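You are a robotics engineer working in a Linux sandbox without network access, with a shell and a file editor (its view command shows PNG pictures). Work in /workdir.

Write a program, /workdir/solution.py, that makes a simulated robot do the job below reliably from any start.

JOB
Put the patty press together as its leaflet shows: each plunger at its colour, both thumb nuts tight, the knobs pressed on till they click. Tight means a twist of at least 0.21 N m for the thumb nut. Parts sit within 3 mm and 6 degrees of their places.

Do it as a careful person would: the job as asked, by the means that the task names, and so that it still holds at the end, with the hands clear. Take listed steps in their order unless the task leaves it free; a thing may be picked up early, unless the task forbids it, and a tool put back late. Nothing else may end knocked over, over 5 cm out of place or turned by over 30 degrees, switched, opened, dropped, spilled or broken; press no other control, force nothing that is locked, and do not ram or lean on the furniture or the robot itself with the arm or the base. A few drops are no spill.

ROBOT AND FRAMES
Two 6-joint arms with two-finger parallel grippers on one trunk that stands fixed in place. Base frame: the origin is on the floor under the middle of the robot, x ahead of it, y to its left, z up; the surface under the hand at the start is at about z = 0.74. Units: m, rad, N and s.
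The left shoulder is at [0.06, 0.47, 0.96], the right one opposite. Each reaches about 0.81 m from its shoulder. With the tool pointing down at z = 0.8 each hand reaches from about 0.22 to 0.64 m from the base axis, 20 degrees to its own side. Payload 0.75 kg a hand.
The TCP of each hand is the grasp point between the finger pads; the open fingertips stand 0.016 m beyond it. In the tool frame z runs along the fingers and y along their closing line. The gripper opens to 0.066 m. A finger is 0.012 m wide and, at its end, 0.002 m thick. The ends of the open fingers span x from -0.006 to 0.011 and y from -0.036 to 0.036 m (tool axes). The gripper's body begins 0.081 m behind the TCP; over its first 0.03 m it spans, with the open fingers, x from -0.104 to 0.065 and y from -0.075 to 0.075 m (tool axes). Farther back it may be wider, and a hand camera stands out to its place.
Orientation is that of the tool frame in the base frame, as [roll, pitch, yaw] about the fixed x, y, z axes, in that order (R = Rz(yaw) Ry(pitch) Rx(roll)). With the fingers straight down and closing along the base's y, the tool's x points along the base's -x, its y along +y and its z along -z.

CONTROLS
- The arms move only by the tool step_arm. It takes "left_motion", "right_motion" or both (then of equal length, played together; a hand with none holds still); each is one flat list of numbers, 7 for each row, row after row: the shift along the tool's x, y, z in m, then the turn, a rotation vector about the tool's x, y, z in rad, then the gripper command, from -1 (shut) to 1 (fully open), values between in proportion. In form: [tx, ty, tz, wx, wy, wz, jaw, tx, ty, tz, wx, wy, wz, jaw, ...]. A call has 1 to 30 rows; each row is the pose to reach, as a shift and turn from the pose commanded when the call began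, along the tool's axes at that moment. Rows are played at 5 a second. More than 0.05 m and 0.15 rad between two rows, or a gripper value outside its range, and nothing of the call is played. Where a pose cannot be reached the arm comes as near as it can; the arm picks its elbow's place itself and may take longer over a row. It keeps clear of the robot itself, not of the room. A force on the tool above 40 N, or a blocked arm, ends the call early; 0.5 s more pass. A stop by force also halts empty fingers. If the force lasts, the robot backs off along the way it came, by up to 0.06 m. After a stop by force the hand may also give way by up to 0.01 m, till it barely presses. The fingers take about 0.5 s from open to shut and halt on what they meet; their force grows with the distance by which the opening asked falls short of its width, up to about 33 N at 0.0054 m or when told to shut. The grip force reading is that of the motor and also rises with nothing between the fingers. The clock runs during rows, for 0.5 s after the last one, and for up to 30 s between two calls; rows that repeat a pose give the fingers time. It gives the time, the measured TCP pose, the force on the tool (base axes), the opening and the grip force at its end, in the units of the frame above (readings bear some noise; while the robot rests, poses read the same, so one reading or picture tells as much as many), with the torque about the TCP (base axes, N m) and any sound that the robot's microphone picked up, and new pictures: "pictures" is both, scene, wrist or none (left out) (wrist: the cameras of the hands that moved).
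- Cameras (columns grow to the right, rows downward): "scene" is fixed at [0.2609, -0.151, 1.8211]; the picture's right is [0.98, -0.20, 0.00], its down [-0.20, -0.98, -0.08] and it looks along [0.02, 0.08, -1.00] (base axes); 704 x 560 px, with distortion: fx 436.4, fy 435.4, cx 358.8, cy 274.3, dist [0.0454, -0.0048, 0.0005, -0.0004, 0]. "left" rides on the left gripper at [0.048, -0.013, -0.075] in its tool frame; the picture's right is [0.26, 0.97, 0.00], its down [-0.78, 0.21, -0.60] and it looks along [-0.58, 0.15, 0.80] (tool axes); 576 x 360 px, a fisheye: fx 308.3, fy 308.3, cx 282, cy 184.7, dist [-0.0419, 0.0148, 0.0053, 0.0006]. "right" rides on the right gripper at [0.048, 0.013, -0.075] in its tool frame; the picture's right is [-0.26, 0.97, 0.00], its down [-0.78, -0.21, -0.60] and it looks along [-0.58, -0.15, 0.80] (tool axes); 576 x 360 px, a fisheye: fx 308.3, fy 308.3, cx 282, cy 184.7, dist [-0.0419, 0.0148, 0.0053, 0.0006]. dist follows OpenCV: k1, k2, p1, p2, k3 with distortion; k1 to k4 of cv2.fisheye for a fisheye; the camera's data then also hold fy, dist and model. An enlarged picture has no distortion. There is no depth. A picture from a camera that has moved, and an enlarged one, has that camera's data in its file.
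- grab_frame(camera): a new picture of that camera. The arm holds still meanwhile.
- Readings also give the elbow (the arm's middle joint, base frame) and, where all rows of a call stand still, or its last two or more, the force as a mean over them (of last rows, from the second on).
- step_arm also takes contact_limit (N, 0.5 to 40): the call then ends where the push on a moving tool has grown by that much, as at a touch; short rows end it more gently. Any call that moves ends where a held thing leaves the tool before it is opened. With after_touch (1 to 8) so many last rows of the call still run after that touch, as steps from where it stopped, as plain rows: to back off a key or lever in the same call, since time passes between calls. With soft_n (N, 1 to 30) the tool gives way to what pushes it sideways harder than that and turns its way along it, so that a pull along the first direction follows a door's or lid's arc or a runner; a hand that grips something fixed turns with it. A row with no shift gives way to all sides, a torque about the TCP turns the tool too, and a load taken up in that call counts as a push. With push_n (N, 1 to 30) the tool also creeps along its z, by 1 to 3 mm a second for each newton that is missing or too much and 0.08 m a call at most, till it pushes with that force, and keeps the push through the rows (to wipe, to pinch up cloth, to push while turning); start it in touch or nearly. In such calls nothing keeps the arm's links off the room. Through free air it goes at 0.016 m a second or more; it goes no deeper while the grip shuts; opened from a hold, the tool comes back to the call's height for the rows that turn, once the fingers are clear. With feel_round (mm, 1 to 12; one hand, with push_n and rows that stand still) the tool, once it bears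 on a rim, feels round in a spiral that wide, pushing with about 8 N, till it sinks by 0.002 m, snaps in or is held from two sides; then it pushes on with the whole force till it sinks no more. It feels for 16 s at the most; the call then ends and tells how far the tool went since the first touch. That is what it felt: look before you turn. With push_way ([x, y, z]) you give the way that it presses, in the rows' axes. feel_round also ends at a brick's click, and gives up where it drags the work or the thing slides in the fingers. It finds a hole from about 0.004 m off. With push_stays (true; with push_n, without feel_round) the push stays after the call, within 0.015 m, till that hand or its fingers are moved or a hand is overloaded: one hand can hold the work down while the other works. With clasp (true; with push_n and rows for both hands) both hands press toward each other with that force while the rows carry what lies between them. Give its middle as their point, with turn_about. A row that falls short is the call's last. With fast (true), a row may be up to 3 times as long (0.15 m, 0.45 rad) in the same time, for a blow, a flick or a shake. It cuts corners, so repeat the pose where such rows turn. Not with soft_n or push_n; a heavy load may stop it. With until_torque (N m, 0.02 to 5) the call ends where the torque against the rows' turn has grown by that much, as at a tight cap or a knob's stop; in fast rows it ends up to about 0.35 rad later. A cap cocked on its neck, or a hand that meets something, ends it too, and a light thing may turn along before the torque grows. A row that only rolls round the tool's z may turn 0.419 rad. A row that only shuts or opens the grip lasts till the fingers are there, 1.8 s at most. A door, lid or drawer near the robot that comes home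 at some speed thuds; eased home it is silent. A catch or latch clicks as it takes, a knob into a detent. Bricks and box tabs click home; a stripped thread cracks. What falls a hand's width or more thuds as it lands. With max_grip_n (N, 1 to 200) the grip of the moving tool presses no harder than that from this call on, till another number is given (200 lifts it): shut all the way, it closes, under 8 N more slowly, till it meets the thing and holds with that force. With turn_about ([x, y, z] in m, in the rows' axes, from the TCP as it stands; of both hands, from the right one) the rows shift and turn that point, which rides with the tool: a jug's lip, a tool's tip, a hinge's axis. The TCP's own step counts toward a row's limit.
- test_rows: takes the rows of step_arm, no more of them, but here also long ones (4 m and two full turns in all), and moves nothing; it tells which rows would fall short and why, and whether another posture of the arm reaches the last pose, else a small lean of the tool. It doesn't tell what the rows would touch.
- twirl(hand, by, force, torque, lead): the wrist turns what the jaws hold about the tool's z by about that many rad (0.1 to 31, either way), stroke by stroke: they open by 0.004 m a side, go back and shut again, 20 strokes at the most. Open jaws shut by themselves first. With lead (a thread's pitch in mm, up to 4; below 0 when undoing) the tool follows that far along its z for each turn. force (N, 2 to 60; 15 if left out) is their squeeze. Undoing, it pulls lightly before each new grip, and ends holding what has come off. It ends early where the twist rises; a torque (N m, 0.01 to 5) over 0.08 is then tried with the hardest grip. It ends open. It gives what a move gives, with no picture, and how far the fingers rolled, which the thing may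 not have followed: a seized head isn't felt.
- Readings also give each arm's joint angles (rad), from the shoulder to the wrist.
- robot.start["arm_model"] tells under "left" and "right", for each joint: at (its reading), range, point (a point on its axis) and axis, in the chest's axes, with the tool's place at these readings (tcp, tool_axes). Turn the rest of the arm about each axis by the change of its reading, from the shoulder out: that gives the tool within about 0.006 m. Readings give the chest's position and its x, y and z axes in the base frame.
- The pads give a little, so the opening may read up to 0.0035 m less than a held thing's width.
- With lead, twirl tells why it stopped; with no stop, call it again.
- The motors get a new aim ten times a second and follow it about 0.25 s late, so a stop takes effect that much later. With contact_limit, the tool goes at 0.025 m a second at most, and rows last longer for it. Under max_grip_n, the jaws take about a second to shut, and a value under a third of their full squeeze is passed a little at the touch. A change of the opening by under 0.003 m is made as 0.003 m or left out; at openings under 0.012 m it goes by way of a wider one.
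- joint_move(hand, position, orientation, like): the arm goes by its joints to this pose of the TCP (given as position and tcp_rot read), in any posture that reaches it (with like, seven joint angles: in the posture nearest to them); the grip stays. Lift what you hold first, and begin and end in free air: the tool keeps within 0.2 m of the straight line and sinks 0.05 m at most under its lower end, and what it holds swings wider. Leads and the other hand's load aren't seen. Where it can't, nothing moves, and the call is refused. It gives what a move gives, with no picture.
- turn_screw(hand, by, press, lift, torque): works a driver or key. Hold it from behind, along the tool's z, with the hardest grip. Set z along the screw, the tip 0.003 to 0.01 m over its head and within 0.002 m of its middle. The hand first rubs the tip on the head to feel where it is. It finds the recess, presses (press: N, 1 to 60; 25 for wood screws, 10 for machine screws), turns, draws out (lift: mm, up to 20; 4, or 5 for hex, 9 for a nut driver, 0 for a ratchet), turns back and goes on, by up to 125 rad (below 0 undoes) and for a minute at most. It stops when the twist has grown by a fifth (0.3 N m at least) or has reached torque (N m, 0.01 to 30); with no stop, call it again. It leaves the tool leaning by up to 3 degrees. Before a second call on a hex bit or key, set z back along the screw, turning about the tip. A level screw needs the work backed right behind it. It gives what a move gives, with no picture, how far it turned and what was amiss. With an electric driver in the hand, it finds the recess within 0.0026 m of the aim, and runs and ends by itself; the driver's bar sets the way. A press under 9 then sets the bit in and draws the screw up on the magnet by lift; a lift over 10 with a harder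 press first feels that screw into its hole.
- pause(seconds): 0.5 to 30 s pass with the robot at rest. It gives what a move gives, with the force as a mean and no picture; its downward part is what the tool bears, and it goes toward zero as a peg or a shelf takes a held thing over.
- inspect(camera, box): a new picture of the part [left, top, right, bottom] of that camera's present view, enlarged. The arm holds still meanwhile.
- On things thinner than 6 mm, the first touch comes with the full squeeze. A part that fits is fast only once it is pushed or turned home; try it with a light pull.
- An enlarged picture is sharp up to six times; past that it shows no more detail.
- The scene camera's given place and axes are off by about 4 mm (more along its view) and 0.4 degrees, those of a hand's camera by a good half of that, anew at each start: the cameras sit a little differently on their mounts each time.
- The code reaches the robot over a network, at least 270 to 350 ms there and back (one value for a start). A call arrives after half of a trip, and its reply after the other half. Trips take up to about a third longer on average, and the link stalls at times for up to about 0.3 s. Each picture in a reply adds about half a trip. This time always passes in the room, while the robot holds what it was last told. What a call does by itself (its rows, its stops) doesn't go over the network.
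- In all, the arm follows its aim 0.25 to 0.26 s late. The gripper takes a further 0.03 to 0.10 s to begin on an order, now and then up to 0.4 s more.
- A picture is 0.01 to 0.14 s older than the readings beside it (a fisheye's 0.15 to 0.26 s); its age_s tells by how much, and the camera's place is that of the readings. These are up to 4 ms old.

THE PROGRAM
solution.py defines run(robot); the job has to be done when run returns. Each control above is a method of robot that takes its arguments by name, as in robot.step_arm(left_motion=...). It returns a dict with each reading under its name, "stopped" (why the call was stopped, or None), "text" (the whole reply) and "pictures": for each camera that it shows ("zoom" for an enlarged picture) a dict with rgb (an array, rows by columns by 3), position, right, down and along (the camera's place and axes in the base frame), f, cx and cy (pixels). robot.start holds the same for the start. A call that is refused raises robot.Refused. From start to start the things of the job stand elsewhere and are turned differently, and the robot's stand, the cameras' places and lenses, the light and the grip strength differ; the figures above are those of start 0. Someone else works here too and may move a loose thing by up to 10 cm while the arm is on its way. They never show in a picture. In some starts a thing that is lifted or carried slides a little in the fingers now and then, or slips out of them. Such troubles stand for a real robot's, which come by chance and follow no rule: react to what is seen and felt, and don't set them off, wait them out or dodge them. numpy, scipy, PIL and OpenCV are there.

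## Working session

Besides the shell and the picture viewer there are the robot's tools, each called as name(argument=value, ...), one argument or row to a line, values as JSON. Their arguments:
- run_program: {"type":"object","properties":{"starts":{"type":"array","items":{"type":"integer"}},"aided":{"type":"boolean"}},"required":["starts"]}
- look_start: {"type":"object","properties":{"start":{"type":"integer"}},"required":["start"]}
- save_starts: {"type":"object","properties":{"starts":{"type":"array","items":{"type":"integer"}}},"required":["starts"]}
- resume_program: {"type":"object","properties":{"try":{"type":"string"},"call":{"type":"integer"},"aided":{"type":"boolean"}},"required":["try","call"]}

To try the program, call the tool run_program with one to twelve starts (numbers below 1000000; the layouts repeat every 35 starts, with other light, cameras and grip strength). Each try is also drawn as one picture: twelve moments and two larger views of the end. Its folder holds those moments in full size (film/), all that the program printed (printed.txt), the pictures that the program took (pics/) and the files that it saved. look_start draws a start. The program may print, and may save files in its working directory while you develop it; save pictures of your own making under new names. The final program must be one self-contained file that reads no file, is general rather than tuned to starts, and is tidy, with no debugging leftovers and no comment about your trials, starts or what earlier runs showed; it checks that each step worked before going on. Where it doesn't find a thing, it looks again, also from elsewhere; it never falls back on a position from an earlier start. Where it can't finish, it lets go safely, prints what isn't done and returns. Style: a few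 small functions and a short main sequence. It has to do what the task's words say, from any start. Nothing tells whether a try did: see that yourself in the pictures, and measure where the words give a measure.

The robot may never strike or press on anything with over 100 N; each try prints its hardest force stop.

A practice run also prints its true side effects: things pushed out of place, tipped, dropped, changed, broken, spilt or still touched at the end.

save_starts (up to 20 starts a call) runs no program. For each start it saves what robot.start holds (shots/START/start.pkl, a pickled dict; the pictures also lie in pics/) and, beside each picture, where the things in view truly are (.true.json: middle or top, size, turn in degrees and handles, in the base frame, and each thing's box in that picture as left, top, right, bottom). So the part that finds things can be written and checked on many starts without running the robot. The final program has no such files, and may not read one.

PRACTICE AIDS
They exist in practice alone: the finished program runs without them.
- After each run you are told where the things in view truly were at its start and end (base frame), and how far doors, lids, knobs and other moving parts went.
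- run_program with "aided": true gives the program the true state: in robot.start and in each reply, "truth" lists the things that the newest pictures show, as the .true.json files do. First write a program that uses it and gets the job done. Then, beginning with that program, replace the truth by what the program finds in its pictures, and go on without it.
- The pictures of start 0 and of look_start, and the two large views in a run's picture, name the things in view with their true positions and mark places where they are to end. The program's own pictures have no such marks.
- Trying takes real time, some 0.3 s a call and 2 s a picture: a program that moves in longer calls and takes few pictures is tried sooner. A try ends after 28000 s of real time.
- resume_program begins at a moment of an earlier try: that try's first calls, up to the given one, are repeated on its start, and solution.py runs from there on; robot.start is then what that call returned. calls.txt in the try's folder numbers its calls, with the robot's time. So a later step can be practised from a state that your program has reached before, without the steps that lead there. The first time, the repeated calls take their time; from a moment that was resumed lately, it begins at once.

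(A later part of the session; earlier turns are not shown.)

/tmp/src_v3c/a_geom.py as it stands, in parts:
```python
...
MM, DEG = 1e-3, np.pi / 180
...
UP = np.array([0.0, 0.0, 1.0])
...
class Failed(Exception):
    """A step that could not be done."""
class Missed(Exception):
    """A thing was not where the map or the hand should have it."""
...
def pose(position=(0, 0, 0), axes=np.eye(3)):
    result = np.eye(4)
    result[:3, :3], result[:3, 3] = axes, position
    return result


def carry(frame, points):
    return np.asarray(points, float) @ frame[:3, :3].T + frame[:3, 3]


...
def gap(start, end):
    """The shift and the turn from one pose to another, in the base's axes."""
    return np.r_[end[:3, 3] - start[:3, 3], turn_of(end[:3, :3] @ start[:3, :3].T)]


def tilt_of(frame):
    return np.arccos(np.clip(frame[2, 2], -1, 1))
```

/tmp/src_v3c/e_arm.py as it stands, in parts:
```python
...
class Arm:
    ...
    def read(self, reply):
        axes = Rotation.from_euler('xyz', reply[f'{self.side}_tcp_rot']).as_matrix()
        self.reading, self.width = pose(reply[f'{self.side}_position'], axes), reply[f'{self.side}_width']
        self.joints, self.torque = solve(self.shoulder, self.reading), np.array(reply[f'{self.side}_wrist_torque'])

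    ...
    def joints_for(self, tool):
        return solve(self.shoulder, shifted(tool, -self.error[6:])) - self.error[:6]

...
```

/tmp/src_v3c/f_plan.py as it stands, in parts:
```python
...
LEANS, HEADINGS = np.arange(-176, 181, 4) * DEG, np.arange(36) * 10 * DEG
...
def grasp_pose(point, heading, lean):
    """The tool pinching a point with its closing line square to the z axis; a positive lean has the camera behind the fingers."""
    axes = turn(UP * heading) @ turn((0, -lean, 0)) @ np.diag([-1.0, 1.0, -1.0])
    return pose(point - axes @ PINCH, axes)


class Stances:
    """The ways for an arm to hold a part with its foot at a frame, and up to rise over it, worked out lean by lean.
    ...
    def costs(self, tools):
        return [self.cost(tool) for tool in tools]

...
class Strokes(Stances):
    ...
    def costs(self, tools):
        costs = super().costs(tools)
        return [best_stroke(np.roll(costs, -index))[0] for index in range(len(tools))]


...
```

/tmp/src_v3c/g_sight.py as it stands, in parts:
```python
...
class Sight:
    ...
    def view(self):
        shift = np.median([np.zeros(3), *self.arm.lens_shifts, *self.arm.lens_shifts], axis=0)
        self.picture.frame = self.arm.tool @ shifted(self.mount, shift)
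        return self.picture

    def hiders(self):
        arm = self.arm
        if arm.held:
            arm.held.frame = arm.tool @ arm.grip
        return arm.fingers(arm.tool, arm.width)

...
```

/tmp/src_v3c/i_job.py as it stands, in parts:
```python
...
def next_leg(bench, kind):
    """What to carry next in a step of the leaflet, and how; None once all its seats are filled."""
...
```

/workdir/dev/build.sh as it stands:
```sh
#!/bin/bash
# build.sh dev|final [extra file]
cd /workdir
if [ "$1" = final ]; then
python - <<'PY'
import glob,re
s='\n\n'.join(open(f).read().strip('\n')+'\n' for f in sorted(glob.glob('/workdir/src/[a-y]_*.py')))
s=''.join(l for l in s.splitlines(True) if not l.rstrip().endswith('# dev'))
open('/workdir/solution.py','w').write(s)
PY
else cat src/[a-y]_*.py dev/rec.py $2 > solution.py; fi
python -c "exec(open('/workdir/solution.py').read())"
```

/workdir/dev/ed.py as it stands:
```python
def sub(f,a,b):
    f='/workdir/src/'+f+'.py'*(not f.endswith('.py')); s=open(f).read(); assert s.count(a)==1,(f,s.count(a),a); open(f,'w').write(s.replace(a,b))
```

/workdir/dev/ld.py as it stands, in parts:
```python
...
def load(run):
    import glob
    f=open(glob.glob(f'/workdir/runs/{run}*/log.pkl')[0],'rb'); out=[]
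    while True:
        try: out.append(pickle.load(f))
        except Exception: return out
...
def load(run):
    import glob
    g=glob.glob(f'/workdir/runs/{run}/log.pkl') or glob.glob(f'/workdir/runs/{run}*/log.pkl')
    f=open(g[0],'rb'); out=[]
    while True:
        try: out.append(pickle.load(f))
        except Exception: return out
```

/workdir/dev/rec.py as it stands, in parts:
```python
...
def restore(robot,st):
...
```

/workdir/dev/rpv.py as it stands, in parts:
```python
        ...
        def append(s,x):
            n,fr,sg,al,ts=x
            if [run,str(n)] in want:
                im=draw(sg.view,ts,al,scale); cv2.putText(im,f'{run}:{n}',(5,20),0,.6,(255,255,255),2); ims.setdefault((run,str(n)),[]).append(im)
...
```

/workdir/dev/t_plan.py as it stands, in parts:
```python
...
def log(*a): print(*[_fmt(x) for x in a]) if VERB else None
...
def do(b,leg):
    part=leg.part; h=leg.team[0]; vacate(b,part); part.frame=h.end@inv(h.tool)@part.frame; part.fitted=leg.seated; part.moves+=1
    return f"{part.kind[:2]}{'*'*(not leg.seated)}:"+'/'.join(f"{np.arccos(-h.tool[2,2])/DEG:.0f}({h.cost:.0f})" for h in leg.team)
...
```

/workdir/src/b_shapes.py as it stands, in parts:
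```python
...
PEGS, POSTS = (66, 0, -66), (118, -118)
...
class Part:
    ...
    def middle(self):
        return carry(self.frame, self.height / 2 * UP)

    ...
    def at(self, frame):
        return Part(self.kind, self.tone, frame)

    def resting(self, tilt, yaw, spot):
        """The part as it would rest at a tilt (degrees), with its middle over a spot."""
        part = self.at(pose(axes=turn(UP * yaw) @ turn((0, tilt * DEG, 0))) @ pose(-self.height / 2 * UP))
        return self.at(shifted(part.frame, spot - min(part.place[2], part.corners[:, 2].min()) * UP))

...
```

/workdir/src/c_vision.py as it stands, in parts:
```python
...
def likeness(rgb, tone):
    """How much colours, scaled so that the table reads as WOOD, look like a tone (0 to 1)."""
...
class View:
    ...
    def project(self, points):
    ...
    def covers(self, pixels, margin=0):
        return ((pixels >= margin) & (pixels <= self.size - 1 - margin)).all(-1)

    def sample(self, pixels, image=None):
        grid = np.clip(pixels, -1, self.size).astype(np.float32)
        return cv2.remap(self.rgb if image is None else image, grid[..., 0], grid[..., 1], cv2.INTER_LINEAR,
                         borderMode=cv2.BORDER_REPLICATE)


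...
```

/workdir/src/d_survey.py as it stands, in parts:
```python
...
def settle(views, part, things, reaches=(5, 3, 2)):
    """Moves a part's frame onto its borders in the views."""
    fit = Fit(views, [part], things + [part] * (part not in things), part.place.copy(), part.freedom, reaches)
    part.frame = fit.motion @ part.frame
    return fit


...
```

```bash
cd /workdir; cat src/i_job*; cat dev/e13.py; cat dev/t_right.py
```

```text
# ---------------------------------------------------------------- the job

# kind: the heights (mm over the table) of its foot when it is home, meets its first guide and is safely guided
SEATS = {'disc': (14, 22, 17.5), 'ring': (14, 29, 22), 'plunger': (29, 56, 46), 'spacer': (14, 97, 70), 'bar': (69, 133, 75),
         'nut': (81, 97, 92), 'knob': (123, 133, 129)}
PLACES = {'spacer': POSTS, 'bar': (0,), 'nut': POSTS}
GUIDES = {'ring': 'disc', 'plunger': 'ring', 'knob': 'plunger'}
PITCH, TIGHT, CLICK, AWKWARD = 1.25 * MM, 0.25, 'snap', 10
Leg = namedtuple('Leg', 'cost part team seated')
NO_LEG = Leg(np.inf, None, [], False)


def fitted_at(bench, kind, frame):
    return next((part for part in bench.parts
                 if part.fitted and part.kind == kind and norm(gap(part.frame, frame)[:2]) < 0.02), None)


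def seat_of(bench, kind, y):
    """Where a part's foot belongs."""
    seat = bench.base.frame @ pose((0, y * MM, SEATS[kind][0] * MM))
    guide = fitted_at(bench, GUIDES.get(kind), seat)
    return centred(seat, guide) if guide else seat


def free_spots(bench, part, *arms):
    """Places on bare table to set a part down at, the handiest for these arms first."""
    def distance(spot):
        return max(norm(spot - arm.shoulder[:2]) for arm in arms)
    cloud, spots = bench.cloud(part)[:, :2], []
    for spot in sorted(bench.bare, key=lambda spot: abs(distance(spot) - 0.4) + 0.5 * norm(spot - bench.base.place[:2])):
        if norm(cloud - spot, axis=1).min() > 0.05 and all(norm(spot - other) > 0.05 for other in spots):
            spots.append(spot)
    return [np.r_[spot, TABLE] for spot in spots if distance(spot) < 0.72][:20]


def cheapest(legs):
    return min(legs, key=lambda leg: leg.cost, default=NO_LEG)


def seating_leg(bench, part, seat, cloud):
    """The next leg of an upright part's way: straight to its seat, or else to a spot from where that is easier."""
    home, entry, _ = np.array(SEATS[part.kind]) * MM
    starts = {arm: Stances(arm, part, part.frame, cloud) for arm in bench.arms}
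    ends = {arm: (Strokes if part.kind == 'nut' else Stances)(arm, part, seat, cloud, entry - home + 8 * MM) for arm in bench.arms}
    holds = [best_hold(starts[arm], ends[arm]) for arm in bench.arms]
    if part.kind == 'bar':
        return Leg(max(hold.cost for hold in holds), part, holds, True)
    legs = [Leg(hold.cost, part, [hold], True) for hold in holds]
    for first, second in product(bench.arms, repeat=2):
        toll = 2 + 4 * part.moves
        if best_hold(starts[first], starts[first]).cost / 2 + best_hold(ends[second], ends[second]).cost / 2 + toll < cheapest(legs).cost - 1:
            for spot in free_spots(bench, part, first, second):
                hold = best_hold(starts[first], Stances(first, part, pose(spot), cloud))
                if hold.cost + toll < cheapest(legs).cost:
                    onward = best_hold(Stances(second, part, pose(spot), cloud), ends[second])
                    legs.append(Leg(hold.cost + toll + onward.cost, part, [hold], False))
    return cheapest(legs)


def righting_leg(bench, part, cloud):
    """The next leg of a fallen part's way, a quarter turn at a time, to standing upright on a free spot."""
    legs = []
    for arm in bench.arms:
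        start = Stances(arm, part, part.frame, cloud)
        for spot in free_spots(bench, part, arm)[:6] if best_hold(start, start).arm else ():
            rests = [(0, Stances(arm, part, pose(spot), cloud))]
            for tilt in RESTS[part.kind]:
                trials = [part.resting(tilt, yaw, spot) for yaw in HEADINGS[::3 if tilt < 180 else 36]]
                stances = [Stances(arm, part, trial.frame, cloud) for trial in trials if clearance([trial], cloud) > 10 * MM]
                rests += [(min(best_hold(stance, rest).cost + cost + 4 for cost, rest in rests), stance) for stance in stances]
            holds = [(cost, best_hold(start, rest)) for cost, rest in rests if cost < cheapest(legs).cost]
            legs += [Leg(hold.cost + cost, part, [hold], False) for cost, hold in holds]
    return cheapest(legs)


def best_leg(bench, part, seat, cloud):
    return seating_leg(bench, part, seat, cloud) if tilt_of(part.frame) < 0.5 else righting_leg(bench, part, cloud)


def aside_leg(bench, part):
    """A leg that takes a part to a free spot within easy reach."""
    legs, cloud = [], bench.cloud(part)
    for arm in bench.arms:
        start = Stances(arm, part, part.frame, cloud)
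        spots = [spot for spot in free_spots(bench, part, arm) if norm(spot - part.place) > 0.08]
        for spot in spots if best_hold(start, start).arm else ():
            hold = best_hold(start, Stances(arm, part, pose(spot), cloud))
            legs.append(Leg(hold.cost, part, [hold], False))
    return cheapest(legs)


def clearing_leg(bench, part, seat):
    """A leg that takes a neighbour, which bars the way to a part, somewhere else."""
    legs = []
    for other in sorted(bench.loose, key=lambda other: norm(other.place - part.place))[1:5]:
        if other.kind != 'bar' and other.moves < 2 and norm(other.place - part.place) < 0.2:
            leg = aside_leg(bench, other)
            legs.append(leg._replace(cost=leg.cost + 3 + best_leg(bench, part, seat, bench.cloud(part, other)).cost))
    return cheapest(legs)


def pairings(bench, kind):
    """The empty seats of a kind with the loose parts that suit them; fallen parts come first, then the hardest."""
    seats = {y: seat_of(bench, kind, y) for y in PLACES.get(kind, PEGS)}
    seats = {y: seat for y, seat in seats.items() if not fitted_at(bench, kind, seat)}

    def strain(part, y):
        if part.tone in COLOURS and part.tone != bench.base.labels[PEGS.index(y)]:
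            return np.inf
        return min(max(norm(spot - arm.shoulder) for spot in (part.place, seats[y][:3, 3])) for arm in bench.arms) ** 6
    options = [list(zip(parts, seats)) for parts in permutations([part for part in bench.loose if part.kind == kind], len(seats))]
    options = [pairs for pairs in options if sum(strain(*pair) for pair in pairs) < np.inf]
    if not options:
        raise Missed(f'a {kind} is missing')
    pairs = min(options, key=lambda pairs: sum(strain(*pair) for pair in pairs))
    return [(part, seats[y]) for part, y in sorted(pairs, key=lambda pair: -strain(*pair) - tilt_of(pair[0].frame) - 50 * pair[0].place[2])]


def cut_off(bench, kind):
    """The loose parts that would be much harder to pick up after a step of the leaflet than before it."""
    def effort(part, cloud):
        return min(best_hold(*[Stances(arm, part, part.frame, cloud)] * 2).cost for arm in bench.arms)
    before = bench.cloud(*bench.loose)
    after = np.r_[before, cloud_of([Part(kind, None, seat_of(bench, kind, y)) for y in PLACES.get(kind, PEGS)])]
    near = [part for part in bench.loose if part.kind not in (kind, 'bar') and not part.moves and overlap(part, bench.base, 0.14)]
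    return [part for part in near if effort(part, after) > max(AWKWARD, effort(part, before) + 3)]


def options(bench, kind, pairs):
    """Legs that would serve a step, the most wanted first."""
    yield from (aside_leg(bench, part) for part in cut_off(bench, kind))
    yield from (best_leg(bench, part, seat, bench.cloud(part)) for part, seat in pairs)
    yield from (clearing_leg(bench, part, seat) for part, seat in pairs)


def next_leg(bench, kind):
    """What to carry next in a step of the leaflet, and how; None once all its seats are filled."""
    pairs, legs = pairings(bench, kind), []
    if not pairs:
        return None
    for leg in options(bench, kind, pairs):
        legs.append(leg)
        if leg.cost < AWKWARD + 15 * (not leg.seated):
            break
    leg = cheapest(legs)
    if leg.cost == np.inf:
        raise Failed(f'no way was found to bring a {kind} to its place')
    log('plan', str(leg.part), leg.cost, [(hold.arm.side, 180 - tilt_of(hold.tool) / DEG, 180 - tilt_of(hold.end) / DEG, hold.arm.joints_for(hold.tool)[[2, 5]], hold.arm.joints_for(hold.end)[[2, 5]]) for hold in leg.team], 'relay' * (not leg.seated))  # dev
    return leg


def carry_out(bench, leg):
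    """Takes a part along one leg of its way, and checks that it ends there."""
    part, arms = leg.part, [hold.arm for hold in leg.team]
    goal = leg.team[0].end @ inv(leg.team[0].tool) @ part.frame
    guide, (home, entry, guided) = fitted_at(bench, GUIDES.get(part.kind), goal), np.array(SEATS[part.kind]) * MM
    bench.approach(part, leg.team)
    bench.grasp(arms, part)
    bench.heard, part.moves = '', part.moves + 1
    try:
        reached = bench.insert(arms, goal, entry - home, guided - home, guide) if leg.seated else bench.set_down(arms, goal)
    finally:
        part.frame = goal
    note('state', bench)  # dev
    part.frame, part.fitted = reached if part.kind == 'nut' else shifted(reached, (goal - reached)[2, 3] * UP), leg.seated
    part.fast = CLICK in bench.heard
    reply = bench.let_go(arms, part)
    quality = max([bench.look(arm, reply).refit(part, bench.things) for arm in arms])
    log('placed', str(part), gap(goal, reached)[:3] * 1e3, quality, truth_of(part.kind, goal))  # dev
    if quality < 0.3:
        part.fitted = part.fast
        raise Missed(f'the {part} is not where it was put')


def stance_at(bench, part, kind, frame, rise):
    """The best hand and pose to work on a part at a frame."""
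    cloud = bench.cloud(part)
    stances = [kind(arm, part, frame, cloud, rise) for arm in bench.arms]
    hold, stance = min(((best_hold(stance, stance), stance) for stance in stances), key=lambda pair: pair[0].cost)
    if hold.arm is None:
        raise Failed(f'the {part} is out of reach')
    return hold, stance


def stroke(bench, arm, nut, start, span):
    """Grips the nut at a pose and turns it by span at most; gives the angle, and whether its twist ended the turn."""
    bench.pinch([arm], nut)
    try:
        bench.play([arm], line_paths([arm], [screwed(start, nut.frame, span)], 10 * MM, 0.12), until_torque=TIGHT)
        angle, tight = span, False
    except Twisted:
        angle, tight = -gap(start, arm.tool)[5], True
    log('stroke', angle / DEG, tight, arm.torque, arm.width * 1e3, gap(screwed(start, nut.frame, angle), arm.tool)[:3] * 1e3, truth_of('nut', nut.frame))  # dev
    bench.set_jaws([arm], GRIPS['nut'].opening)
    return angle, tight


def tighten(bench, nut):
    """Runs a nut down its post till its twist stops the hand. It is fast once a fresh grip is soon stopped too."""
    seat = pose([*nut.place[:2], TABLE + SEATS['nut'][0] * MM], nut.frame[:3, :3])
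    hold, strokes = stance_at(bench, nut, Strokes, seat, 9 * MM)
    arm, grip = hold.arm, inv(hold.tool) @ seat
    span = best_stroke([strokes.cost(screwed(hold.tool, seat, angle)) for angle in HEADINGS[:14]])[1]
    log('tighten', arm.side, -np.arcsin(hold.tool[2, 0]) / DEG, span / DEG, hold.cost)  # dev
    bench.approach(nut, [hold._replace(tool=nut.frame @ inv(grip))])
    turned, tight = 0.0, False
    while not tight and turned < 8 * 2 * np.pi:
        if turned:
            bench.play([arm], line_paths([arm], [nut.frame @ inv(grip)], 10 * MM, 0.12))
            bench.align([arm], [nut.frame @ inv(grip)], 1.2 * MM)
        angle, tight = stroke(bench, arm, nut, nut.frame @ inv(grip), span)
        turned += angle
        nut.frame = shifted(nut.frame, -min((nut.frame - seat)[2, 3], angle * PITCH / (2 * np.pi)) * UP)
    bench.let_go([arm], nut)
    bench.park()
    nut.fast = not tight or (turned < 45 * DEG and (nut.frame - seat)[2, 3] < 3 * MM)
    if not tight:
        print('A nut was run down, but did not feel tight.')


def press_on(bench, knob):
    """Grips a knob that rests on its plunger and presses it down, ever harder till it clicks."""
    hold, _ = stance_at(bench, knob, Stances, knob.frame, 5 * MM)
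    arm = hold.arm
    bench.approach(knob, [hold])
    bench.pinch([arm], knob)
    bench.heard, still = '', [arm.joints] * 2
    try:
        for force in range(4, 37, 4):
            if CLICK not in bench.heard:
                bench.play([arm], [still], [-force * UP] * 2)
                log('press', force, gap(arm.tool_at(still[0]), arm.tool)[:3] * 1e3, arm.width * 1e3, truth_of('knob', knob.frame))  # dev
    finally:
        knob.fast = CLICK in bench.heard
    bench.play([arm], [still])
    bench.let_go([arm], knob)
    if not knob.fast:
        raise Missed(f'the {knob} did not click')


def go_on(bench, kind):
    """Does the next thing in a step of the leaflet; tells whether there was one."""
    fasten = {'nut': tighten, 'knob': press_on}.get(kind)
    slack = [part for part in bench.parts if fasten and part.kind == kind and part.fitted and not part.fast]
    note('state', bench)  # dev
    if slack:
        fasten(bench, slack[0])
    elif leg := next_leg(bench, kind):
        carry_out(bench, leg)
        if not leg.seated:
            bench.survey()
    return bool(slack or leg)


def fit_all(bench, kind):
    """Does one step of the leaflet, and starts it afresh from what is then seen whenever something goes amiss."""
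    for attempt in range(7):
        try:
            if attempt:
                bench.clear_hands()
            bench.survey()
            bench.find_feet()
            if not all(go_on(bench, kind) for _ in range(16)):
                return
        except Missed as trouble:
            print(f'Looking again: {trouble}.')
            log('MISSED', trouble)  # dev
            note('state', bench)  # dev
            if sum('missing' in l for l in open('log.txt').readlines()[-90:]) > 1: raise Failed('dev: missing twice')  # dev
    raise Failed(f'not every {kind} could be fitted')


def run(robot):
    robot = Rec(robot)  # dev
    bench, steps = Bench(robot), list(SEATS)
    try:
        while steps:
            fit_all(bench, steps[0])
            steps.pop(0)
        print('The patty press is put together.')
    except Failed as trouble:
        print(f'Stopped, as {trouble}. Not done: {", ".join(steps)}.')
        with suppress(Missed):
            bench.clear_hands()
    with suppress(Missed):
        bench.park()

# ---- dev: forced slip-outs while carrying
_travel, _row, _survey = Bench.travel, Body.row, Bench.survey
DROPS, _CNT, _RNG = {}, [None], []
def row(arm, command):
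    r = _row(arm, command)
    if _CNT[0] is not None:
        _CNT[0] -= 1
        if _CNT[0] < 0: r[-1] = min(1.0, 2 * (GRIPS[arm.held.kind].width + .005) / WIDEST - 1)
    return r
Body.row = staticmethod(row)
def travel(self, arm, end, look=False):
    if not _RNG:
        _RNG.append(np.random.default_rng(int(abs(self.base.place[1]) * 1e6) + SEED))
        DROPS.update({k: int(_RNG[0].integers(2)) for k in KINDS})
    if arm.held and arm.held.kind in DROPS:
        kind = arm.held.kind; DROPS[kind] -= 1
        if DROPS[kind] < 0:
            del DROPS[kind]
            path = route(arm, end, self.cloud(arm.held)); k = int(_RNG[0].integers(0, max(2, int(len(path) * .6))))
            _CNT[0] = k
            at = arm.tool_at(path[k]) @ arm.grip
            log('DROP', str(arm.held), k, len(path), at[:3, 3] * 1e3 - (0, 0, 740))
            try: self.play([arm], [path[:k + 3]])
            finally: _CNT[0] = None
            self.set_jaws([arm], 0.0)
            raise Missed('dev drop')
    return _travel(self, arm, end, look)
Bench.travel = travel
def survey(self):
    _survey(self)
    T = [(t['name'], t['centre'], t['tilt']) for t in getattr(_REC[0], 'truth', []) if t['tilt'] > 8]
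    if T: log('TRUETILT', str(T))
Bench.survey = survey
SEED, KINDS = 1, ['disc', 'ring', 'plunger', 'spacer', 'nut', 'knob']
exec(open('t_plan.py').read().split("if __name__")[0])
def advance(b,kind):
    for k in SEATS:
        if k==kind: break
        for part,seat in pairings(b,k): vacate(b,part); part.frame,part.fitted=seat,True
def drop(seed):
    rng=np.random.default_rng(seed); k=int(rng.integers(20)); b=bench_of(k)
    kind=['disc','ring','plunger','spacer','nut','knob'][seed%6]; advance(b,kind)
    part,seat=pairings(b,kind)[rng.integers(2)]; vacate(b,part); cloud=b.cloud(part); p0=part.place
    tilt=rng.choice(RESTS[kind])
    while True:
        spot=p0+(seat[:3,3]-p0)*rng.uniform(0,.6)+rng.normal(0,.05,3); spot[2]=TABLE
        t=part.resting(tilt,rng.uniform(0,6.3),spot)
        if spot[0]>.26 and spot[1]>b.base.place[1]-.38 and clearance([t],cloud)>.002 and not overlap(t,b.base) and not b.foreign.covers(t): break
    part.frame=t.frame; return k,b,kind,part,tilt
if __name__=='__main__':
  for seed in map(int,sys.argv[1:]):
    k,b,kind,part,tilt=drop(seed); t=time.time(); out=[]
    head=f"{seed} map{k} {kind} {tilt} at {part.middle[:2].round(2)} axis {part.frame[:2,2].round(1)} base {b.base.place[:2].round(2)}"
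    try:
        while len(out)<9 and not part.fitted and (leg:=next_leg(b,kind)): out.append(('' if leg.part is part else '~')+do(b,leg)+(f'>{tilt_of(part.frame)/DEG:.0f}' if leg.part is part else ''))
    except Failed as e: out.append('FAILED')
    print(head,f'{time.time()-t:.0f}s',' '.join(out),flush=True)
```

```bash
cd /workdir; dev/build.sh final; wc solution.py; cat dev/t_plan.py; cat dev/ed.py; cat dev/lib.py; ls /tmp/*.pkl; ls runs | tail -20
```

```text
 1637 10311 81660 solution.py
exec(open('lib.py').read())
import pickle,time,sys,os
from rec import _fmt
VERB=os.environ.get('V')
def log(*a): print(*[_fmt(x) for x in a]) if VERB else None
MAPS=pickle.load(open('/tmp/maps3.pkl','rb'))
def bench_of(k):
    st,ts,m,bare=MAPS[k]
    class R: start=st
    b=Bench(R); ts=[Part(*t) for t in ts]; b.base,b.parts,b.bare,b.foreign=ts[0],ts[1:],bare,Foreign(m); return b
def vacate(b,part):
    g=Plan.xy[::12,::12].reshape(-1,2); b.bare=np.unique(np.r_[b.bare,g[(norm(g-part.place[:2],axis=1)<.07)&(g[:,0]>b.bare[:,0].min())&(g[:,1]>b.bare[:,1].min())]],axis=0)
def do(b,leg):
    part=leg.part; h=leg.team[0]; vacate(b,part); part.frame=h.end@inv(h.tool)@part.frame; part.fitted=leg.seated; part.moves+=1
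    return f"{part.kind[:2]}{'*'*(not leg.seated)}:"+'/'.join(f"{np.arccos(-h.tool[2,2])/DEG:.0f}({h.cost:.0f})" for h in leg.team)
if __name__=='__main__':
  for k in map(int,sys.argv[1:]):
    b=bench_of(k); t=time.time(); out=[]
    for kind in SEATS:
        try:
            while leg:=next_leg(b,kind): out.append(do(b,leg))
        except Failed as e: out.append(f'FAILED {e} {[p.place[:2].round(3) for p in b.loose if p.kind==kind]}')
    print(k,b.base.place[:2].round(2),f'{time.time()-t:.0f}s',' '.join(out),flush=True)
def sub(f,a,b):
    f='/workdir/src/'+f+'.py'*(not f.endswith('.py')); s=open(f).read(); assert s.count(a)==1,(f,s.count(a),a); open(f,'w').write(s.replace(a,b))
import glob
DEBUG=False
for _f in sorted(glob.glob('/workdir/src/[a-y]_*.py')): exec(compile(open(_f).read(),_f,'exec'))
from ld import load,DATA
from mont import mont
def draw(view,parts,things,scale=1,motion=np.eye(4),reach=2):
    img=cv2.resize(view.lens['rgb'],None,fx=scale,fy=scale,interpolation=cv2.INTER_CUBIC).copy()
    e=Edges(view,parts,things)
    if len(e.points):
        px,_=e.in_picture(view,motion); f,n,s=e.search(view,motion,reach)
        for p,q,w in zip(px,f,s):
            c=(0,255,0) if w>.5 and norm(p-q)<1.5 else (255,0,255)
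            cv2.circle(img,tuple(int(round(((x+.5)*scale-.5)*16)) for x in p),14,c,-1,cv2.LINE_AA,4)
    return img
def survey_of(L):
    V=[View(r['pictures']['zoom']) for n,name,kw,r in L if name=='inspect' and kw['camera']=='scene'][:5]
    plan=Plan(V,(.2,-.5),(.8,.6)); s,base=find_base(V,plan)
    return V,base,find_loose(V,plan,[base]),s
def wrist_pics(L,h=None):
    out=[];last=None
    for n,name,kw,r in L:
        if r is None: continue
        if 'left_position' in r: last=r
        for c,p in r.get('pictures',{}).items():
            cam=kw['camera'] if c=='zoom' else c
            if cam!='scene' and (h is None or cam==h): out.append((cam,p,last,n))
    return out
def log(*a): pass
def note(*a): pass
def truth_of(*a): return ''
def scatter(P,xl,yl,title='',size=560,lines=()):
    im=np.full((size,size,3),255,np.uint8); f=lambda x,y:(int((x-xl[0])/(xl[1]-xl[0])*size),int(size-(y-yl[0])/(yl[1]-yl[0])*size))
    for lim,ax in((xl,0),(yl,1)):
        st=10**np.floor(np.log10((lim[1]-lim[0])/3)); st*=5 if (lim[1]-lim[0])/st>16 else 1
        for v in np.arange(np.ceil(lim[0]/st)*st,lim[1],st):
            a,b=(f(v,yl[0]),f(v,yl[1])) if ax==0 else (f(xl[0],v),f(xl[1],v))
            cv2.line(im,a,b,(120,)*3 if abs(v)<1e-9 else (220,)*3,1); cv2.putText(im,'%g'%round(v,6),(a[0]+2,a[1]-3),0,.4,(0,0,0),1)
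    for a,b in lines: cv2.line(im,f(*a),f(*b),(0,0,0),1)
    for p in P:
        k=int(p[2]) if len(p)>2 else 0; c=cv2.cvtColor(np.uint8([[[k*47%180,255,140+k*53%100]]]),cv2.COLOR_HSV2RGB)[0,0]
        cv2.circle(im,f(p[0],p[1]),2,tuple(int(x) for x in c),-1)
    cv2.putText(im,title,(40,20),0,.6,(0,0,0),2); cv2.rectangle(im,(0,0),(size-1,size-1),(0,0,0)); return im
/tmp/firsts.pkl
/tmp/maps3.pkl
/tmp/mv_018_start0.pkl
/tmp/mv_018_start10.pkl
/tmp/mv_018_start11.pkl
/tmp/mv_018_start12.pkl
/tmp/mv_018_start2.pkl
/tmp/mv_018_start3.pkl
/tmp/mv_018_start4.pkl
/tmp/mv_018_start5.pkl
/tmp/mv_018_start6.pkl
/tmp/mv_018_start7.pkl
/tmp/mv_018_start8.pkl
/tmp/mv_018_start9.pkl
/tmp/replay.pkl
/tmp/rp_013_start0.pkl
/tmp/rp_013_start1.pkl
/tmp/rp_013_start12.pkl
/tmp/rp_013_start2.pkl
/tmp/rp_013_start3.pkl
/tmp/rp_013_start5.pkl
/tmp/sights.pkl
/tmp/st_018_start12.pkl
/tmp/st_018_start2.pkl
/tmp/st_018_start7.pkl
/tmp/surv.pkl
022_start4
022_start8
022_start9
023_start10
023_start13
023_start6
024_start0
024_start10
024_start12
024_start13
024_start2
024_start5
024_start6
024_start7
025_start14
025_start15
025_start16
025_start17
025_start18
025_start19
```

```bash
cd /workdir/dev; export OMP_NUM_THREADS=1; (timeout 500 python t_right.py 8 26 2 14 20 > /tmp/r1.txt 2>&1 &); timeout 500 python t_right.py 27 51 42 3 9 > /tmp/r2.txt 2>&1; sleep 5; cat /tmp/r1.txt /tmp/r2.txt
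```

```text
8 map14 plunger 102 at [0.66 0.01] axis [0. 1.] base [0.52 0.03] 25s ~pl*:28(2) ~pl:32(3) ~pl:8(0) FAILED
26 map17 plunger 102 at [ 0.66 -0.11] axis [-0.  1.] base [ 0.47 -0.02] 6s ~pl:28(2) ~pl:16(0) FAILED
2 map16 plunger 102 at [ 0.41 -0.31] axis [-0.1 -1. ] base [ 0.46 -0.02] 70s ~pl:12(0) ~pl:0(0) ~kn*:0(0) pl*:39(9)>0 pl:24(3)>0
14 map3 plunger 102 at [ 0.5 -0.1] axis [-0.2  1. ] base [0.47 0.13] 25s pl*:17(6)>102 pl*:47(9)>0 pl*:4(0)>0 ~pl*:0(0) ~pl:32(2) ~pl:8(0) pl:0(0)>0
20 map17 plunger 102 at [ 0.66 -0.11] axis [0.9 0.4] base [ 0.47 -0.02] 22s pl*:35(6)>102 pl*:46(10)>0 ~pl:28(2) ~pl:16(0) pl:4(0)>0
27 map0 spacer 90 at [ 0.6  -0.09] axis [ 0.3 -1. ] base [ 0.47 -0.03] 3s ~sp:40(6) FAILED
51 map7 spacer 90 at [0.37 0.13] axis [0.2 1. ] base [0.52 0.08] 13s ~sp:28(2) FAILED
42 map1 disc 180 at [0.55 0.3 ] axis [-0.  0.] base [ 0.47 -0.03] 95s ~di:36(2) ~di:8(1) FAILED
3 map16 spacer 90 at [ 0.58 -0.2 ] axis [-0.9  0.4] base [ 0.46 -0.02] 27s sp*:2(3)>90 sp*:42(6)>0 ~sp:0(1) sp:0(1)>0
9 map8 spacer 90 at [ 0.36 -0.2 ] axis [ 0.9 -0.5] base [ 0.52 -0.08] 21s sp*:38(6)>0 ~sp*:12(0) ~sp:20(2) sp:0(1)>0
```

```bash
cd /workdir/dev; rm -rf /tmp/src_v3d; cp -r ../src /tmp/src_v3d; grep -n "GRIPS" ../src/*.py | cut -c1-170; python - <<'E'
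from ed import sub
sub('f_plan','''# kind: its width across the grip, the grip's height over its foot and the opening to come and go with (mm)
GRIPS = {'disc': (47, 10.5, 62), 'ring': (56, 29, 66), 'plunger': (12, 50, 30), 'spacer': (23, 41, 37),
         'bar': (32, 10, 41), 'nut': (30, 11, 42), 'knob': (36, 19, 50)}
GRIPS = {kind: namedtuple('Grip', 'width height opening')(*np.array(sizes) * MM) for kind, sizes in GRIPS.items()}
''','''# kind: its width across the grip, the opening to come and go with, the grip's height over its foot,
# and other heights that may serve once it has fallen (mm)
GRIPS = {'disc': (47, 62, 10.5, 4.5), 'ring': (56, 66, 29, 13), 'plunger': (12, 30, 50, 32, 72), 'spacer': (23, 37, 41, 14, 28),
         'bar': (32, 41, 10), 'nut': (30, 42, 11, 5), 'knob': (36, 50, 19, 15.5)}
Grip = namedtuple('Grip', 'width opening heights')
GRIPS = {kind: Grip(width * MM, opening * MM, MM * np.array(heights)) for kind, (width, opening, *heights) in GRIPS.items()}
''')
sub('f_plan','''        self.arm, self.part, self.frame, self.rise, self.cloud, self.known = arm, part, frame, rise, cloud, {}
        self.point = UP * (part.height - GRIPS['disc'].height if part.frame[2, 2] < -0.8 else GRIPS[part.kind].height)
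''','''        self.arm, self.part, self.frame, self.rise, self.known = arm, part, frame, rise, {}
        self.cloud = np.r_[cloud, carry(frame, part.solids[0].skin)] if part.kind == 'plunger' else cloud
        self.heights, self.along = GRIPS[part.kind].heights[:1 if tilt_of(part.frame) < 0.5 else None], 0
''')
sub('f_plan','''            self.point, self.headings = self.point + (0, side * POSTS[0] * MM, 0), [-side * np.pi / 2]

    def price(self, lean):
        """What a lean costs: it should be slight, and leave the part's foot in the camera's view."""
        slant, foot = abs(abs(lean) - tilt_of(self.frame)), abs(self.point[2] * np.sin(lean) - 3 * MM)
''','''            self.along, self.headings = side * POSTS[0] * MM, [-side * np.pi / 2]

    def price(self, height, lean):
        """What a lean costs: it should be slight, and leave the part's foot in the camera's view."""
        slant, foot = abs(abs(lean) - tilt_of(self.frame)), abs(height * np.sin(lean) - 3 * MM)
''')
sub('f_plan','''        arm, (width, _, opening), room =''','''        arm, (width, opening, _), room =''')
sub('f_plan','''    def at(self, lean):
        if lean not in self.known:
            tools = [self.frame @ grasp_pose(self.point, heading, lean) for heading in self.headings]
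            self.known[lean] = [(cost, self.arm.joints_for(tool)[5], tool)
                                for cost, tool in zip(self.costs(tools), tools) if cost < np.inf]
        return self.known[lean]
''','''    def at(self, height, lean):
        if (height, lean) not in self.known:
            tools = [self.frame @ grasp_pose((0, self.along, height), heading, lean) for heading in self.headings]
            self.known[height, lean] = [(cost, self.arm.joints_for(tool)[5], tool)
                                        for cost, tool in zip(self.costs(tools), tools) if cost < np.inf]
        return self.known[height, lean]
''')
sub('f_plan','''    for price, lean in sorted((start.price(lean) + end.price(lean), lean) for lean in LEANS):
        if price < best.cost and start.at(lean):
            for (cost, roll, tool), (end_cost, end_roll, end_tool) in product(start.at(lean), end.at(lean)):
                total = price + cost + end_cost + abs(roll - end_roll) * (0.1 + abs(np.sin(lean)))
''','''    for price, way in sorted((start.price(*way) + end.price(*way), way) for way in product(start.heights, LEANS)):
        if price < best.cost and start.at(*way):
            for (cost, roll, tool), (end_cost, end_roll, end_tool) in product(start.at(*way), end.at(*way)):
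                total = price + cost + end_cost + abs(roll - end_roll) * (0.1 + abs(np.sin(way[1])))
''')
sub('i_job','''            rests = [(0, Stances(arm, part, pose(spot), cloud))]
''','''            rests = [(0, Stances(arm, part, part.resting(tilt, 0, spot).frame, cloud)) for tilt in (0, 180 * (part.kind in TUBES))]
''')
sub('b_shapes','''PROPPED = {'plunger': (93, 110), 'spacer': (76,)}
''','''PROPPED = {'plunger': (93, 110), 'spacer': (76,)}
TUBES = ('ring', 'spacer')
''')
sub('h_bench','''        self.parts = [part for part in self.parts if part.fitted or settle(plan.views, part, self.things).quality > 0.5]
''','''        self.parts = [part for part in self.parts
                      if part.fitted or tilt_of(part.frame) < 0.5 and settle(plan.views, part, self.things).quality > 0.5]
''')
sub('g_sight','''        quality = settle([self.view], part, self.hiders() + things, (10, 6, 3, 2)).quality
        log('refit', str(part), quality, gap(before, part.frame) * ([1e3] * 3 + [1 / DEG] * 3))  # dev
        if quality < 0.4:
            part.frame = before
        return quality
''','''        fit = settle([self.view], part, self.hiders() + things, (10, 6, 3, 2))
        log('refit', str(part), fit.quality, gap(before, part.frame) * ([1e3] * 3 + [1 / DEG] * 3), fit.seen.sum())  # dev
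        if fit.quality < 0.4:
            part.frame = before
        if fit.seen.sum() >= FEW:
            return fit.quality
        top = self.view.project(carry(before, [[part.height * UP]]))
        return (likeness(self.view.sample(top), part.tone) * self.view.covers(top)).item()
''')
sub('g_sight','''"""Moves a part's place on the map to where the picture shows it; tells how well it was seen."""''','''"""Moves a part's place on the map to where the picture shows it; tells how well its border, or else its top, was seen."""''')
sub('c_vision','''EDGE_WEIGHT = 0.25
''','''EDGE_WEIGHT, FEW = 0.25, 12
''')
sub('c_vision','''if self.seen.sum() >= 12 else''','''if self.seen.sum() >= FEW else''')
E
sed -i "s/    b=Bench(R); ts=\[Part(\*t) for t in ts\];/    b=Bench(R); ts=[Part(t[0],'dark' if t[0]=='spacer' else t[1],*t[2:]) for t in ts];/" t_plan.py
sed -i "s/part.fitted=leg.seated; part.moves+=1/part.fitted=leg.seated; part.moves+=1\n    if part.kind in TUBES and part.frame[2,2]<-.9: part.frame=pose([*part.place[:2],TABLE])/" t_plan.py
sed -i "s/{np.arccos(-h.tool\[2,2\])\/DEG:.0f}({h.cost:.0f})/{np.arccos(-h.tool[2,2])\/DEG:.0f},{np.arccos(-h.end[2,2])\/DEG:.0f}h{carry(inv(part.frame)@h.end,PINCH)[2]*1e3:.0f}({h.cost:.0f})/" t_plan.py
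export OMP_NUM_THREADS=1; (timeout 550 python t_right.py 8 26 2 14 20 > /tmp/r1.txt 2>&1 &); timeout 550 python t_right.py 27 51 42 3 9 > /tmp/r2.txt 2>&1; sleep 5; cat /tmp/r1.txt /tmp/r2.txt
```

```text
../src/f_plan.py:4:GRIPS = {'disc': (47, 10.5, 62), 'ring': (56, 29, 66), 'plunger': (12, 50, 30), 'spacer': (23, 41, 37),
../src/f_plan.py:6:GRIPS = {kind: namedtuple('Grip', 'width height opening')(*np.array(sizes) * MM) for kind, sizes in GRIPS.items()}
../src/f_plan.py:18:    return min((beyond + 9 * MM) / along, (GRIPS[part.kind].width / 2 + 14 * MM) / np.sqrt(1 - along ** 2))
../src/f_plan.py:54:        self.point = UP * (part.height - GRIPS['disc'].height if part.frame[2, 2] < -0.8 else GRIPS[part.kind].height)
../src/f_plan.py:70:        arm, (width, _, opening), room = self.arm, GRIPS[self.part.kind], np.inf
../src/h_bench.py:22:    return arm.opening == 0 and abs(arm.width - GRIPS[part.kind].width + 1.5 * MM) < 4 * MM
../src/h_bench.py:133:            arm.opening, arm.aim = GRIPS[part.kind].opening, tools()[index]
../src/h_bench.py:235:        self.set_jaws(arms, GRIPS[part.kind].opening)
../src/i_job.py:194:    bench.set_jaws([arm], GRIPS['nut'].opening)
8 map14 plunger 102 at [0.66 0.01] axis [0. 1.] base [0.52 0.03] 36s ~pl*:28,28h50(2) ~pl:32,32h50(3) ~pl:8,8h50(0) FAILED
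26 map17 plunger 102 at [ 0.66 -0.11] axis [-0.  1.] base [ 0.47 -0.02] 34s pl*:40,6h32(10)>102 pl*:46,56h32(8)>0 ~pl:28,28h50(2) ~pl:16,16h50(0) pl:4,4h50(0)>0
2 map16 plunger 102 at [ 0.41 -0.31] axis [-0.1 -1. ] base [ 0.46 -0.02] 47s pl*:30,6h32(6)>102 pl*:55,48h32(8)>0 pl:24,24h50(2)>0
14 map3 plunger 102 at [ 0.5 -0.1] axis [-0.2  1. ] base [0.47 0.13] 57s pl*:22,10h32(5)>102 pl*:42,60h32(7)>0 pl*:4,4h50(0)>0 ~pl*:0,0h50(0) ~pl:32,32h50(2) ~pl:8,8h50(0) pl:0,0h50(0)>0
20 map17 plunger 102 at [ 0.66 -0.11] axis [0.9 0.4] base [ 0.47 -0.02] 64s ~pl:28,28h50(2) ~pl:16,16h50(0) pl*:31,30h50(38)>102 pl*:46,56h32(7)>0 pl:4,4h50(0)>0
27 map0 spacer 90 at [ 0.6  -0.09] axis [ 0.3 -1. ] base [ 0.47 -0.03] 7s ~sp:40,40h41(6) FAILED
51 map7 spacer 90 at [0.37 0.13] axis [0.2 1. ] base [0.52 0.08] 134s sp*:12,6h14(14)>90 sp*:38,52h41(4)>0 sp*:0,0h41(0)>0 ~sp:28,28h41(2) sp:8,8h41(1)>0
42 map1 disc 180 at [0.55 0.3 ] axis [-0.  0.] base [ 0.47 -0.03] 110s di*:48,42h4(6)>90 di*:46,44h11(5)>0 ~di:24,24h10(1) ~di:8,8h11(1) di:0,0h11(0)>0
3 map16 spacer 90 at [ 0.58 -0.2 ] axis [-0.9  0.4] base [ 0.46 -0.02] 93s sp*:10,10h14(0)>90 sp*:38,52h41(5)>0 ~sp:0,0h41(1) sp:0,0h41(1)>0
9 map8 spacer 90 at [ 0.36 -0.2 ] axis [ 0.9 -0.5] base [ 0.52 -0.08] 57s sp*:38,52h28(5)>0 ~sp*:12,12h41(0) ~sp:20,20h41(2) sp:0,0h41(1)>0
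```

```bash
cd /workdir/dev; cat rec.py; cat resume.sh; cat ld.py; tail -5 ../runs/025_start14/log.txt | cut -c1-400;  tail -5 ../runs/025_start15/log.txt | cut -c1-400
```

```text
# ---- dev recorder ----
import pickle as _pk
import numpy as np
DEBUG = False
_REC = []
class Rec:
    def __init__(s, robot):
        s._r=robot; s.Refused=robot.Refused; s.start=robot.start; s._f=open('log.pkl','wb'); s.n=0; _REC[:]=[s]; s.last=robot.start
        s._dump('start',{},robot.start)
    def _dump(s,name,kw,r):
        _pk.dump((s.n,name,kw,r),s._f); s._f.flush(); s.n+=1
    def note(s,name,**kw):
        _pk.dump((s.n-1,'note:'+name,kw,None),s._f); s._f.flush()
    def __getattr__(s,name):
        def call(**kw):
            try: r=getattr(s._r,name)(**kw)
            except s.Refused as e:
                print('REFUSED',name,e); raise
            s._dump(name,kw,r); s.last=r; s.truth=r.get("truth") or getattr(s,"truth",[]); return r
        return call
def _fmt(x):
    if isinstance(x,str): return x
    if isinstance(x,(int,np.integer)): return str(x)
    if isinstance(x,(float,np.floating)): return f'{x:.2f}'
    if isinstance(x,(list,tuple,np.ndarray)): return '['+' '.join(_fmt(y) for y in x)+']'
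    return str(x)
def log(*a): print(_REC[0].n-1 if _REC else '',*[_fmt(x) for x in a],flush=True,file=open('log.txt','a'))
def _things(ts): return [(t.kind,t.tone,t.frame.copy(),t.labels,t.fitted) for t in ts]
def note(name,*a):
    if not _REC: return
    if name=='map': _REC[0].note(name,things=_things(a[0]))
    elif name=='sight':
        s,ts=a; arm=s.arm; f=s.hiders()
        _REC[0].note(name,side=arm.side,cam=s.view.frame.copy(),tool=arm.tool,things=_things(ts),fingers=_things(f),held=ts.index(arm.held) if arm.held else None,wood=s.picture.wood,error=arm.error.copy(),doubt=arm.doubt.copy(),grip=arm.grip,lens=list(arm.lens_shifts))
    elif name in('state','aligned'): _REC[0].note(name,state=_state(a[0]))
    else: _REC[0].note(name,args=a)
def _state(b):
    ts=b.things
    if b.base is None: return None
    return dict(things=_things(ts),more=[dict(fast=t.fast,moves=t.moves,origin=t.origin) for t in ts],bare=b.bare,foreign=np.packbits(b.foreign.cells),arms=[{**a.__dict__,'held':ts.index(a.held) if a.held else None} for a in b.arms])
def restore(robot,st):
    b=Bench.__new__(Bench); b.robot=robot; b.heard=''; ts=[]
    for k,t,f,l,fit in st['things']: p=Part(k,t,f,l); p.fitted=fit; ts.append(p)
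    for p,m in zip(ts,st.get('more',[])): p.__dict__.update(m)
    b.base,b.parts,b.bare=ts[0],ts[1:],st['bare']; b.arms=[]
    sh=Plan.xy.shape[:2]; b.foreign=Foreign(np.unpackbits(st["foreign"])[:sh[0]*sh[1]].reshape(sh)>0)
    for d in st['arms']:
        a=Arm.__new__(Arm); a.__dict__.update(d); a.held=None if d['held'] is None else ts[d['held']]; b.arms.append(a); [a.__dict__.setdefault(*x) for x in (("jolted",False),("grip_seen",False),("aim",None),("shunned",[]))]
    return b
def truth_of(kind,frame):
    T=[t for t in getattr(_REC[0],'truth',[]) if (kind in t['name'] and ('knob' in t['name'])==(kind=='knob'))]
    if not T: return ''
    t=min(T,key=lambda t:norm(np.array(t['centre'])-frame[:3,3]))
    return f"true {t['centre']} tilt {t['tilt']} yaw {t['yaw']}"
#!/bin/bash
# resume.sh RUN CALL extra.py : dev build with the state noted at that call embedded
cd /workdir/dev
python - "$1" "$2" > /tmp/state.py <<'PY'
import sys,pickle,base64
from ld import load
S=[kw['state'] for n,name,kw,r in load(sys.argv[1]) if name in('note:state','note:aligned') and n==int(sys.argv[2])]
print("import base64\nSTATE=_pk.loads(base64.b64decode(%r))"%base64.b64encode(pickle.dumps(S[-1])))
PY
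cd ..; dev/build.sh dev "/tmp/state.py $3"
import pickle,sys,numpy as np
np.set_printoptions(suppress=True,linewidth=200,precision=4)
def load(run):
    import glob
    f=open(glob.glob(f'/workdir/runs/{run}*/log.pkl')[0],'rb'); out=[]
    while True:
        try: out.append(pickle.load(f))
        except Exception: return out
DATA=['006_start1']+['007_start%d'%k for k in (2,3,4,5,7,8,11,12)]
def load(run):
    import glob
    g=glob.glob(f'/workdir/runs/{run}/log.pkl') or glob.glob(f'/workdir/runs/{run}*/log.pkl')
    f=open(g[0],'rb'); out=[]
    while True:
        try: out.append(pickle.load(f))
        except Exception: return out
312 mount [0.68 0.59] [2.71 -1.17 -1.67]
312 locate left 0.78 701 [-1.30 0.44 -0.40 -0.26 -0.11 0.02] [0.31 0.25 0.36 0.10 0.11 0.08]
312 refit red plunger 0.82 [-0.01 0.01 0.02 0.02 -0.03 -0.00]
312 placed red plunger [0.13 -0.15 14.49] 0.82 true [0.52, 0.092, 0.821] tilt 0 yaw -49.0
314 route 40.00 1
415 mount [0.68 0.61] [-5.18 -1.47 1.96]
415 locate left 0.83 448 [0.40 0.66 -1.28 0.01 0.12 0.08] [0.25 0.20 0.33 0.14 0.15 0.09]
415 refit spacer 0.89 [-0.04 0.18 0.03 0.10 0.04 -0.00]
415 placed spacer [0.00 0.00 2.44] 0.89 true [0.47, 0.193, 0.781] tilt 0 yaw -25.0
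417 route 28.08 2
```

```bash
cd /workdir/dev; python - <<'E'
from ed import sub
sub('i_job','''            rests = [(0, Stances(arm, part, part.resting(tilt, 0, spot).frame, cloud)) for tilt in (0, 180 * (part.kind in TUBES))]
''','''            rests = [(0, Stances(arm, part, part.resting(tilt, 0, spot).frame, cloud)) for tilt in {0, 180 * (part.kind in TUBES)}]
''')
E
cat > t_state.py <<'E'
exec(open('t_plan.py').read().split("if __name__")[0])
from rec import _state
exec(open('rec.py').read().split("def restore")[1].split("def truth_of")[0].join(["def restore",""]))
def state_of(run,k=-1):
    S=[kw['state'] for n,name,kw,r in load(run) if name=='note:state']
    b=restore(None,S[k])
    for p in b.parts:
        if p.kind=='spacer': p.tone='dark'
    return b
if __name__=='__main__':
    run,kind=sys.argv[1:3]; b=state_of(run); t=time.time(); out=[]
    print([(str(p),p.middle.round(3),p.frame[:3,2].round(2)) for p in b.loose if tilt_of(p.frame)>.3], b.base.place)
    try:
        while len(out)<9 and (leg:=next_leg(b,kind)): out.append(do(b,leg)+f'>{tilt_of(leg.part.frame)/DEG:.0f}')
    except (Failed,Missed) as e: out.append('FAILED')
    print(run,f'{time.time()-t:.0f}s',' '.join(out))
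E
export OMP_NUM_THREADS=1; (timeout 500 python t_state.py 025_start14 plunger > /tmp/r1.txt 2>&1 &); timeout 500 python t_state.py 025_start15 spacer; sleep 20; cat /tmp/r1.txt
```

```text
[('spacer', array([ 0.334, -0.025,  0.751]), array([0.29, 0.96, 0.  ]))] [0.4618 0.0884 0.74  ]
025_start15 99s sp*:26,64h41(6)>0 sp:12,12h41(1)>0
[('green plunger', array([ 0.591, -0.008,  0.754]), array([-0.81,  0.55, -0.21]))] [0.5155 0.0347 0.74  ]
025_start14 48s pl*:39,2h32(17)>102 pl*:43,60h32(7)>0 pl:20,20h50(1)>0
```

```bash
cd /workdir/dev; python - <<'E'
from ed import sub
sub('i_job',"raise Failed(f'no way was found to bring","raise Missed(f'no way was found to bring")
sub('i_job',"raise Failed(f'the {part} is out of reach')","raise Missed(f'the {part} is out of reach')")
sub('i_job',"            if sum('missing' in l for l in","            if sum('missing' in l or 'no way' in l for l in")
E
./build.sh dev; rm -rf /tmp/src_v3e; cp -r ../src /tmp/src_v3e; export OMP_NUM_THREADS=1; timeout 300 python t_plan.py 0 5
```

```text
0 [ 0.47 -0.03] 52s di:40,40h10(4) di:20,20h11(2) di:8,8h10(1) ri*:8,8h29(0) ri:20,20h29(1) ri:8,8h29(0) ri:0,0h29(0) pl:32,32h50(3) pl:24,24h50(2) pl:12,12h50(0) sp:40,40h41(6) sp:36,36h41(6) ba:4,4h10(0)/0,0h10(0) nu:8,8h11(3) nu:16,16h11(3) kn:28,28h19(3) kn:16,16h19(1) kn:4,4h19(0)
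5 [ 0.47 -0.09] 113s di*:0,0h10(0) di:36,36h11(5) di:20,20h10(3) di:0,0h10(0) ri:40,40h29(4) ri:20,20h29(1) ri:20,20h29(1) pl:16,16h50(0) pl:4,4h50(0) pl:0,0h50(0) sp*:0,0h41(0) sp:36,36h41(4) sp:0,0h41(1) ba:20,20h10(1)/0,0h10(0) nu:24,24h11(5) nu:12,12h11(3) kn:12,12h19(0) kn:16,16h19(1) kn:4,4h19(0)
```

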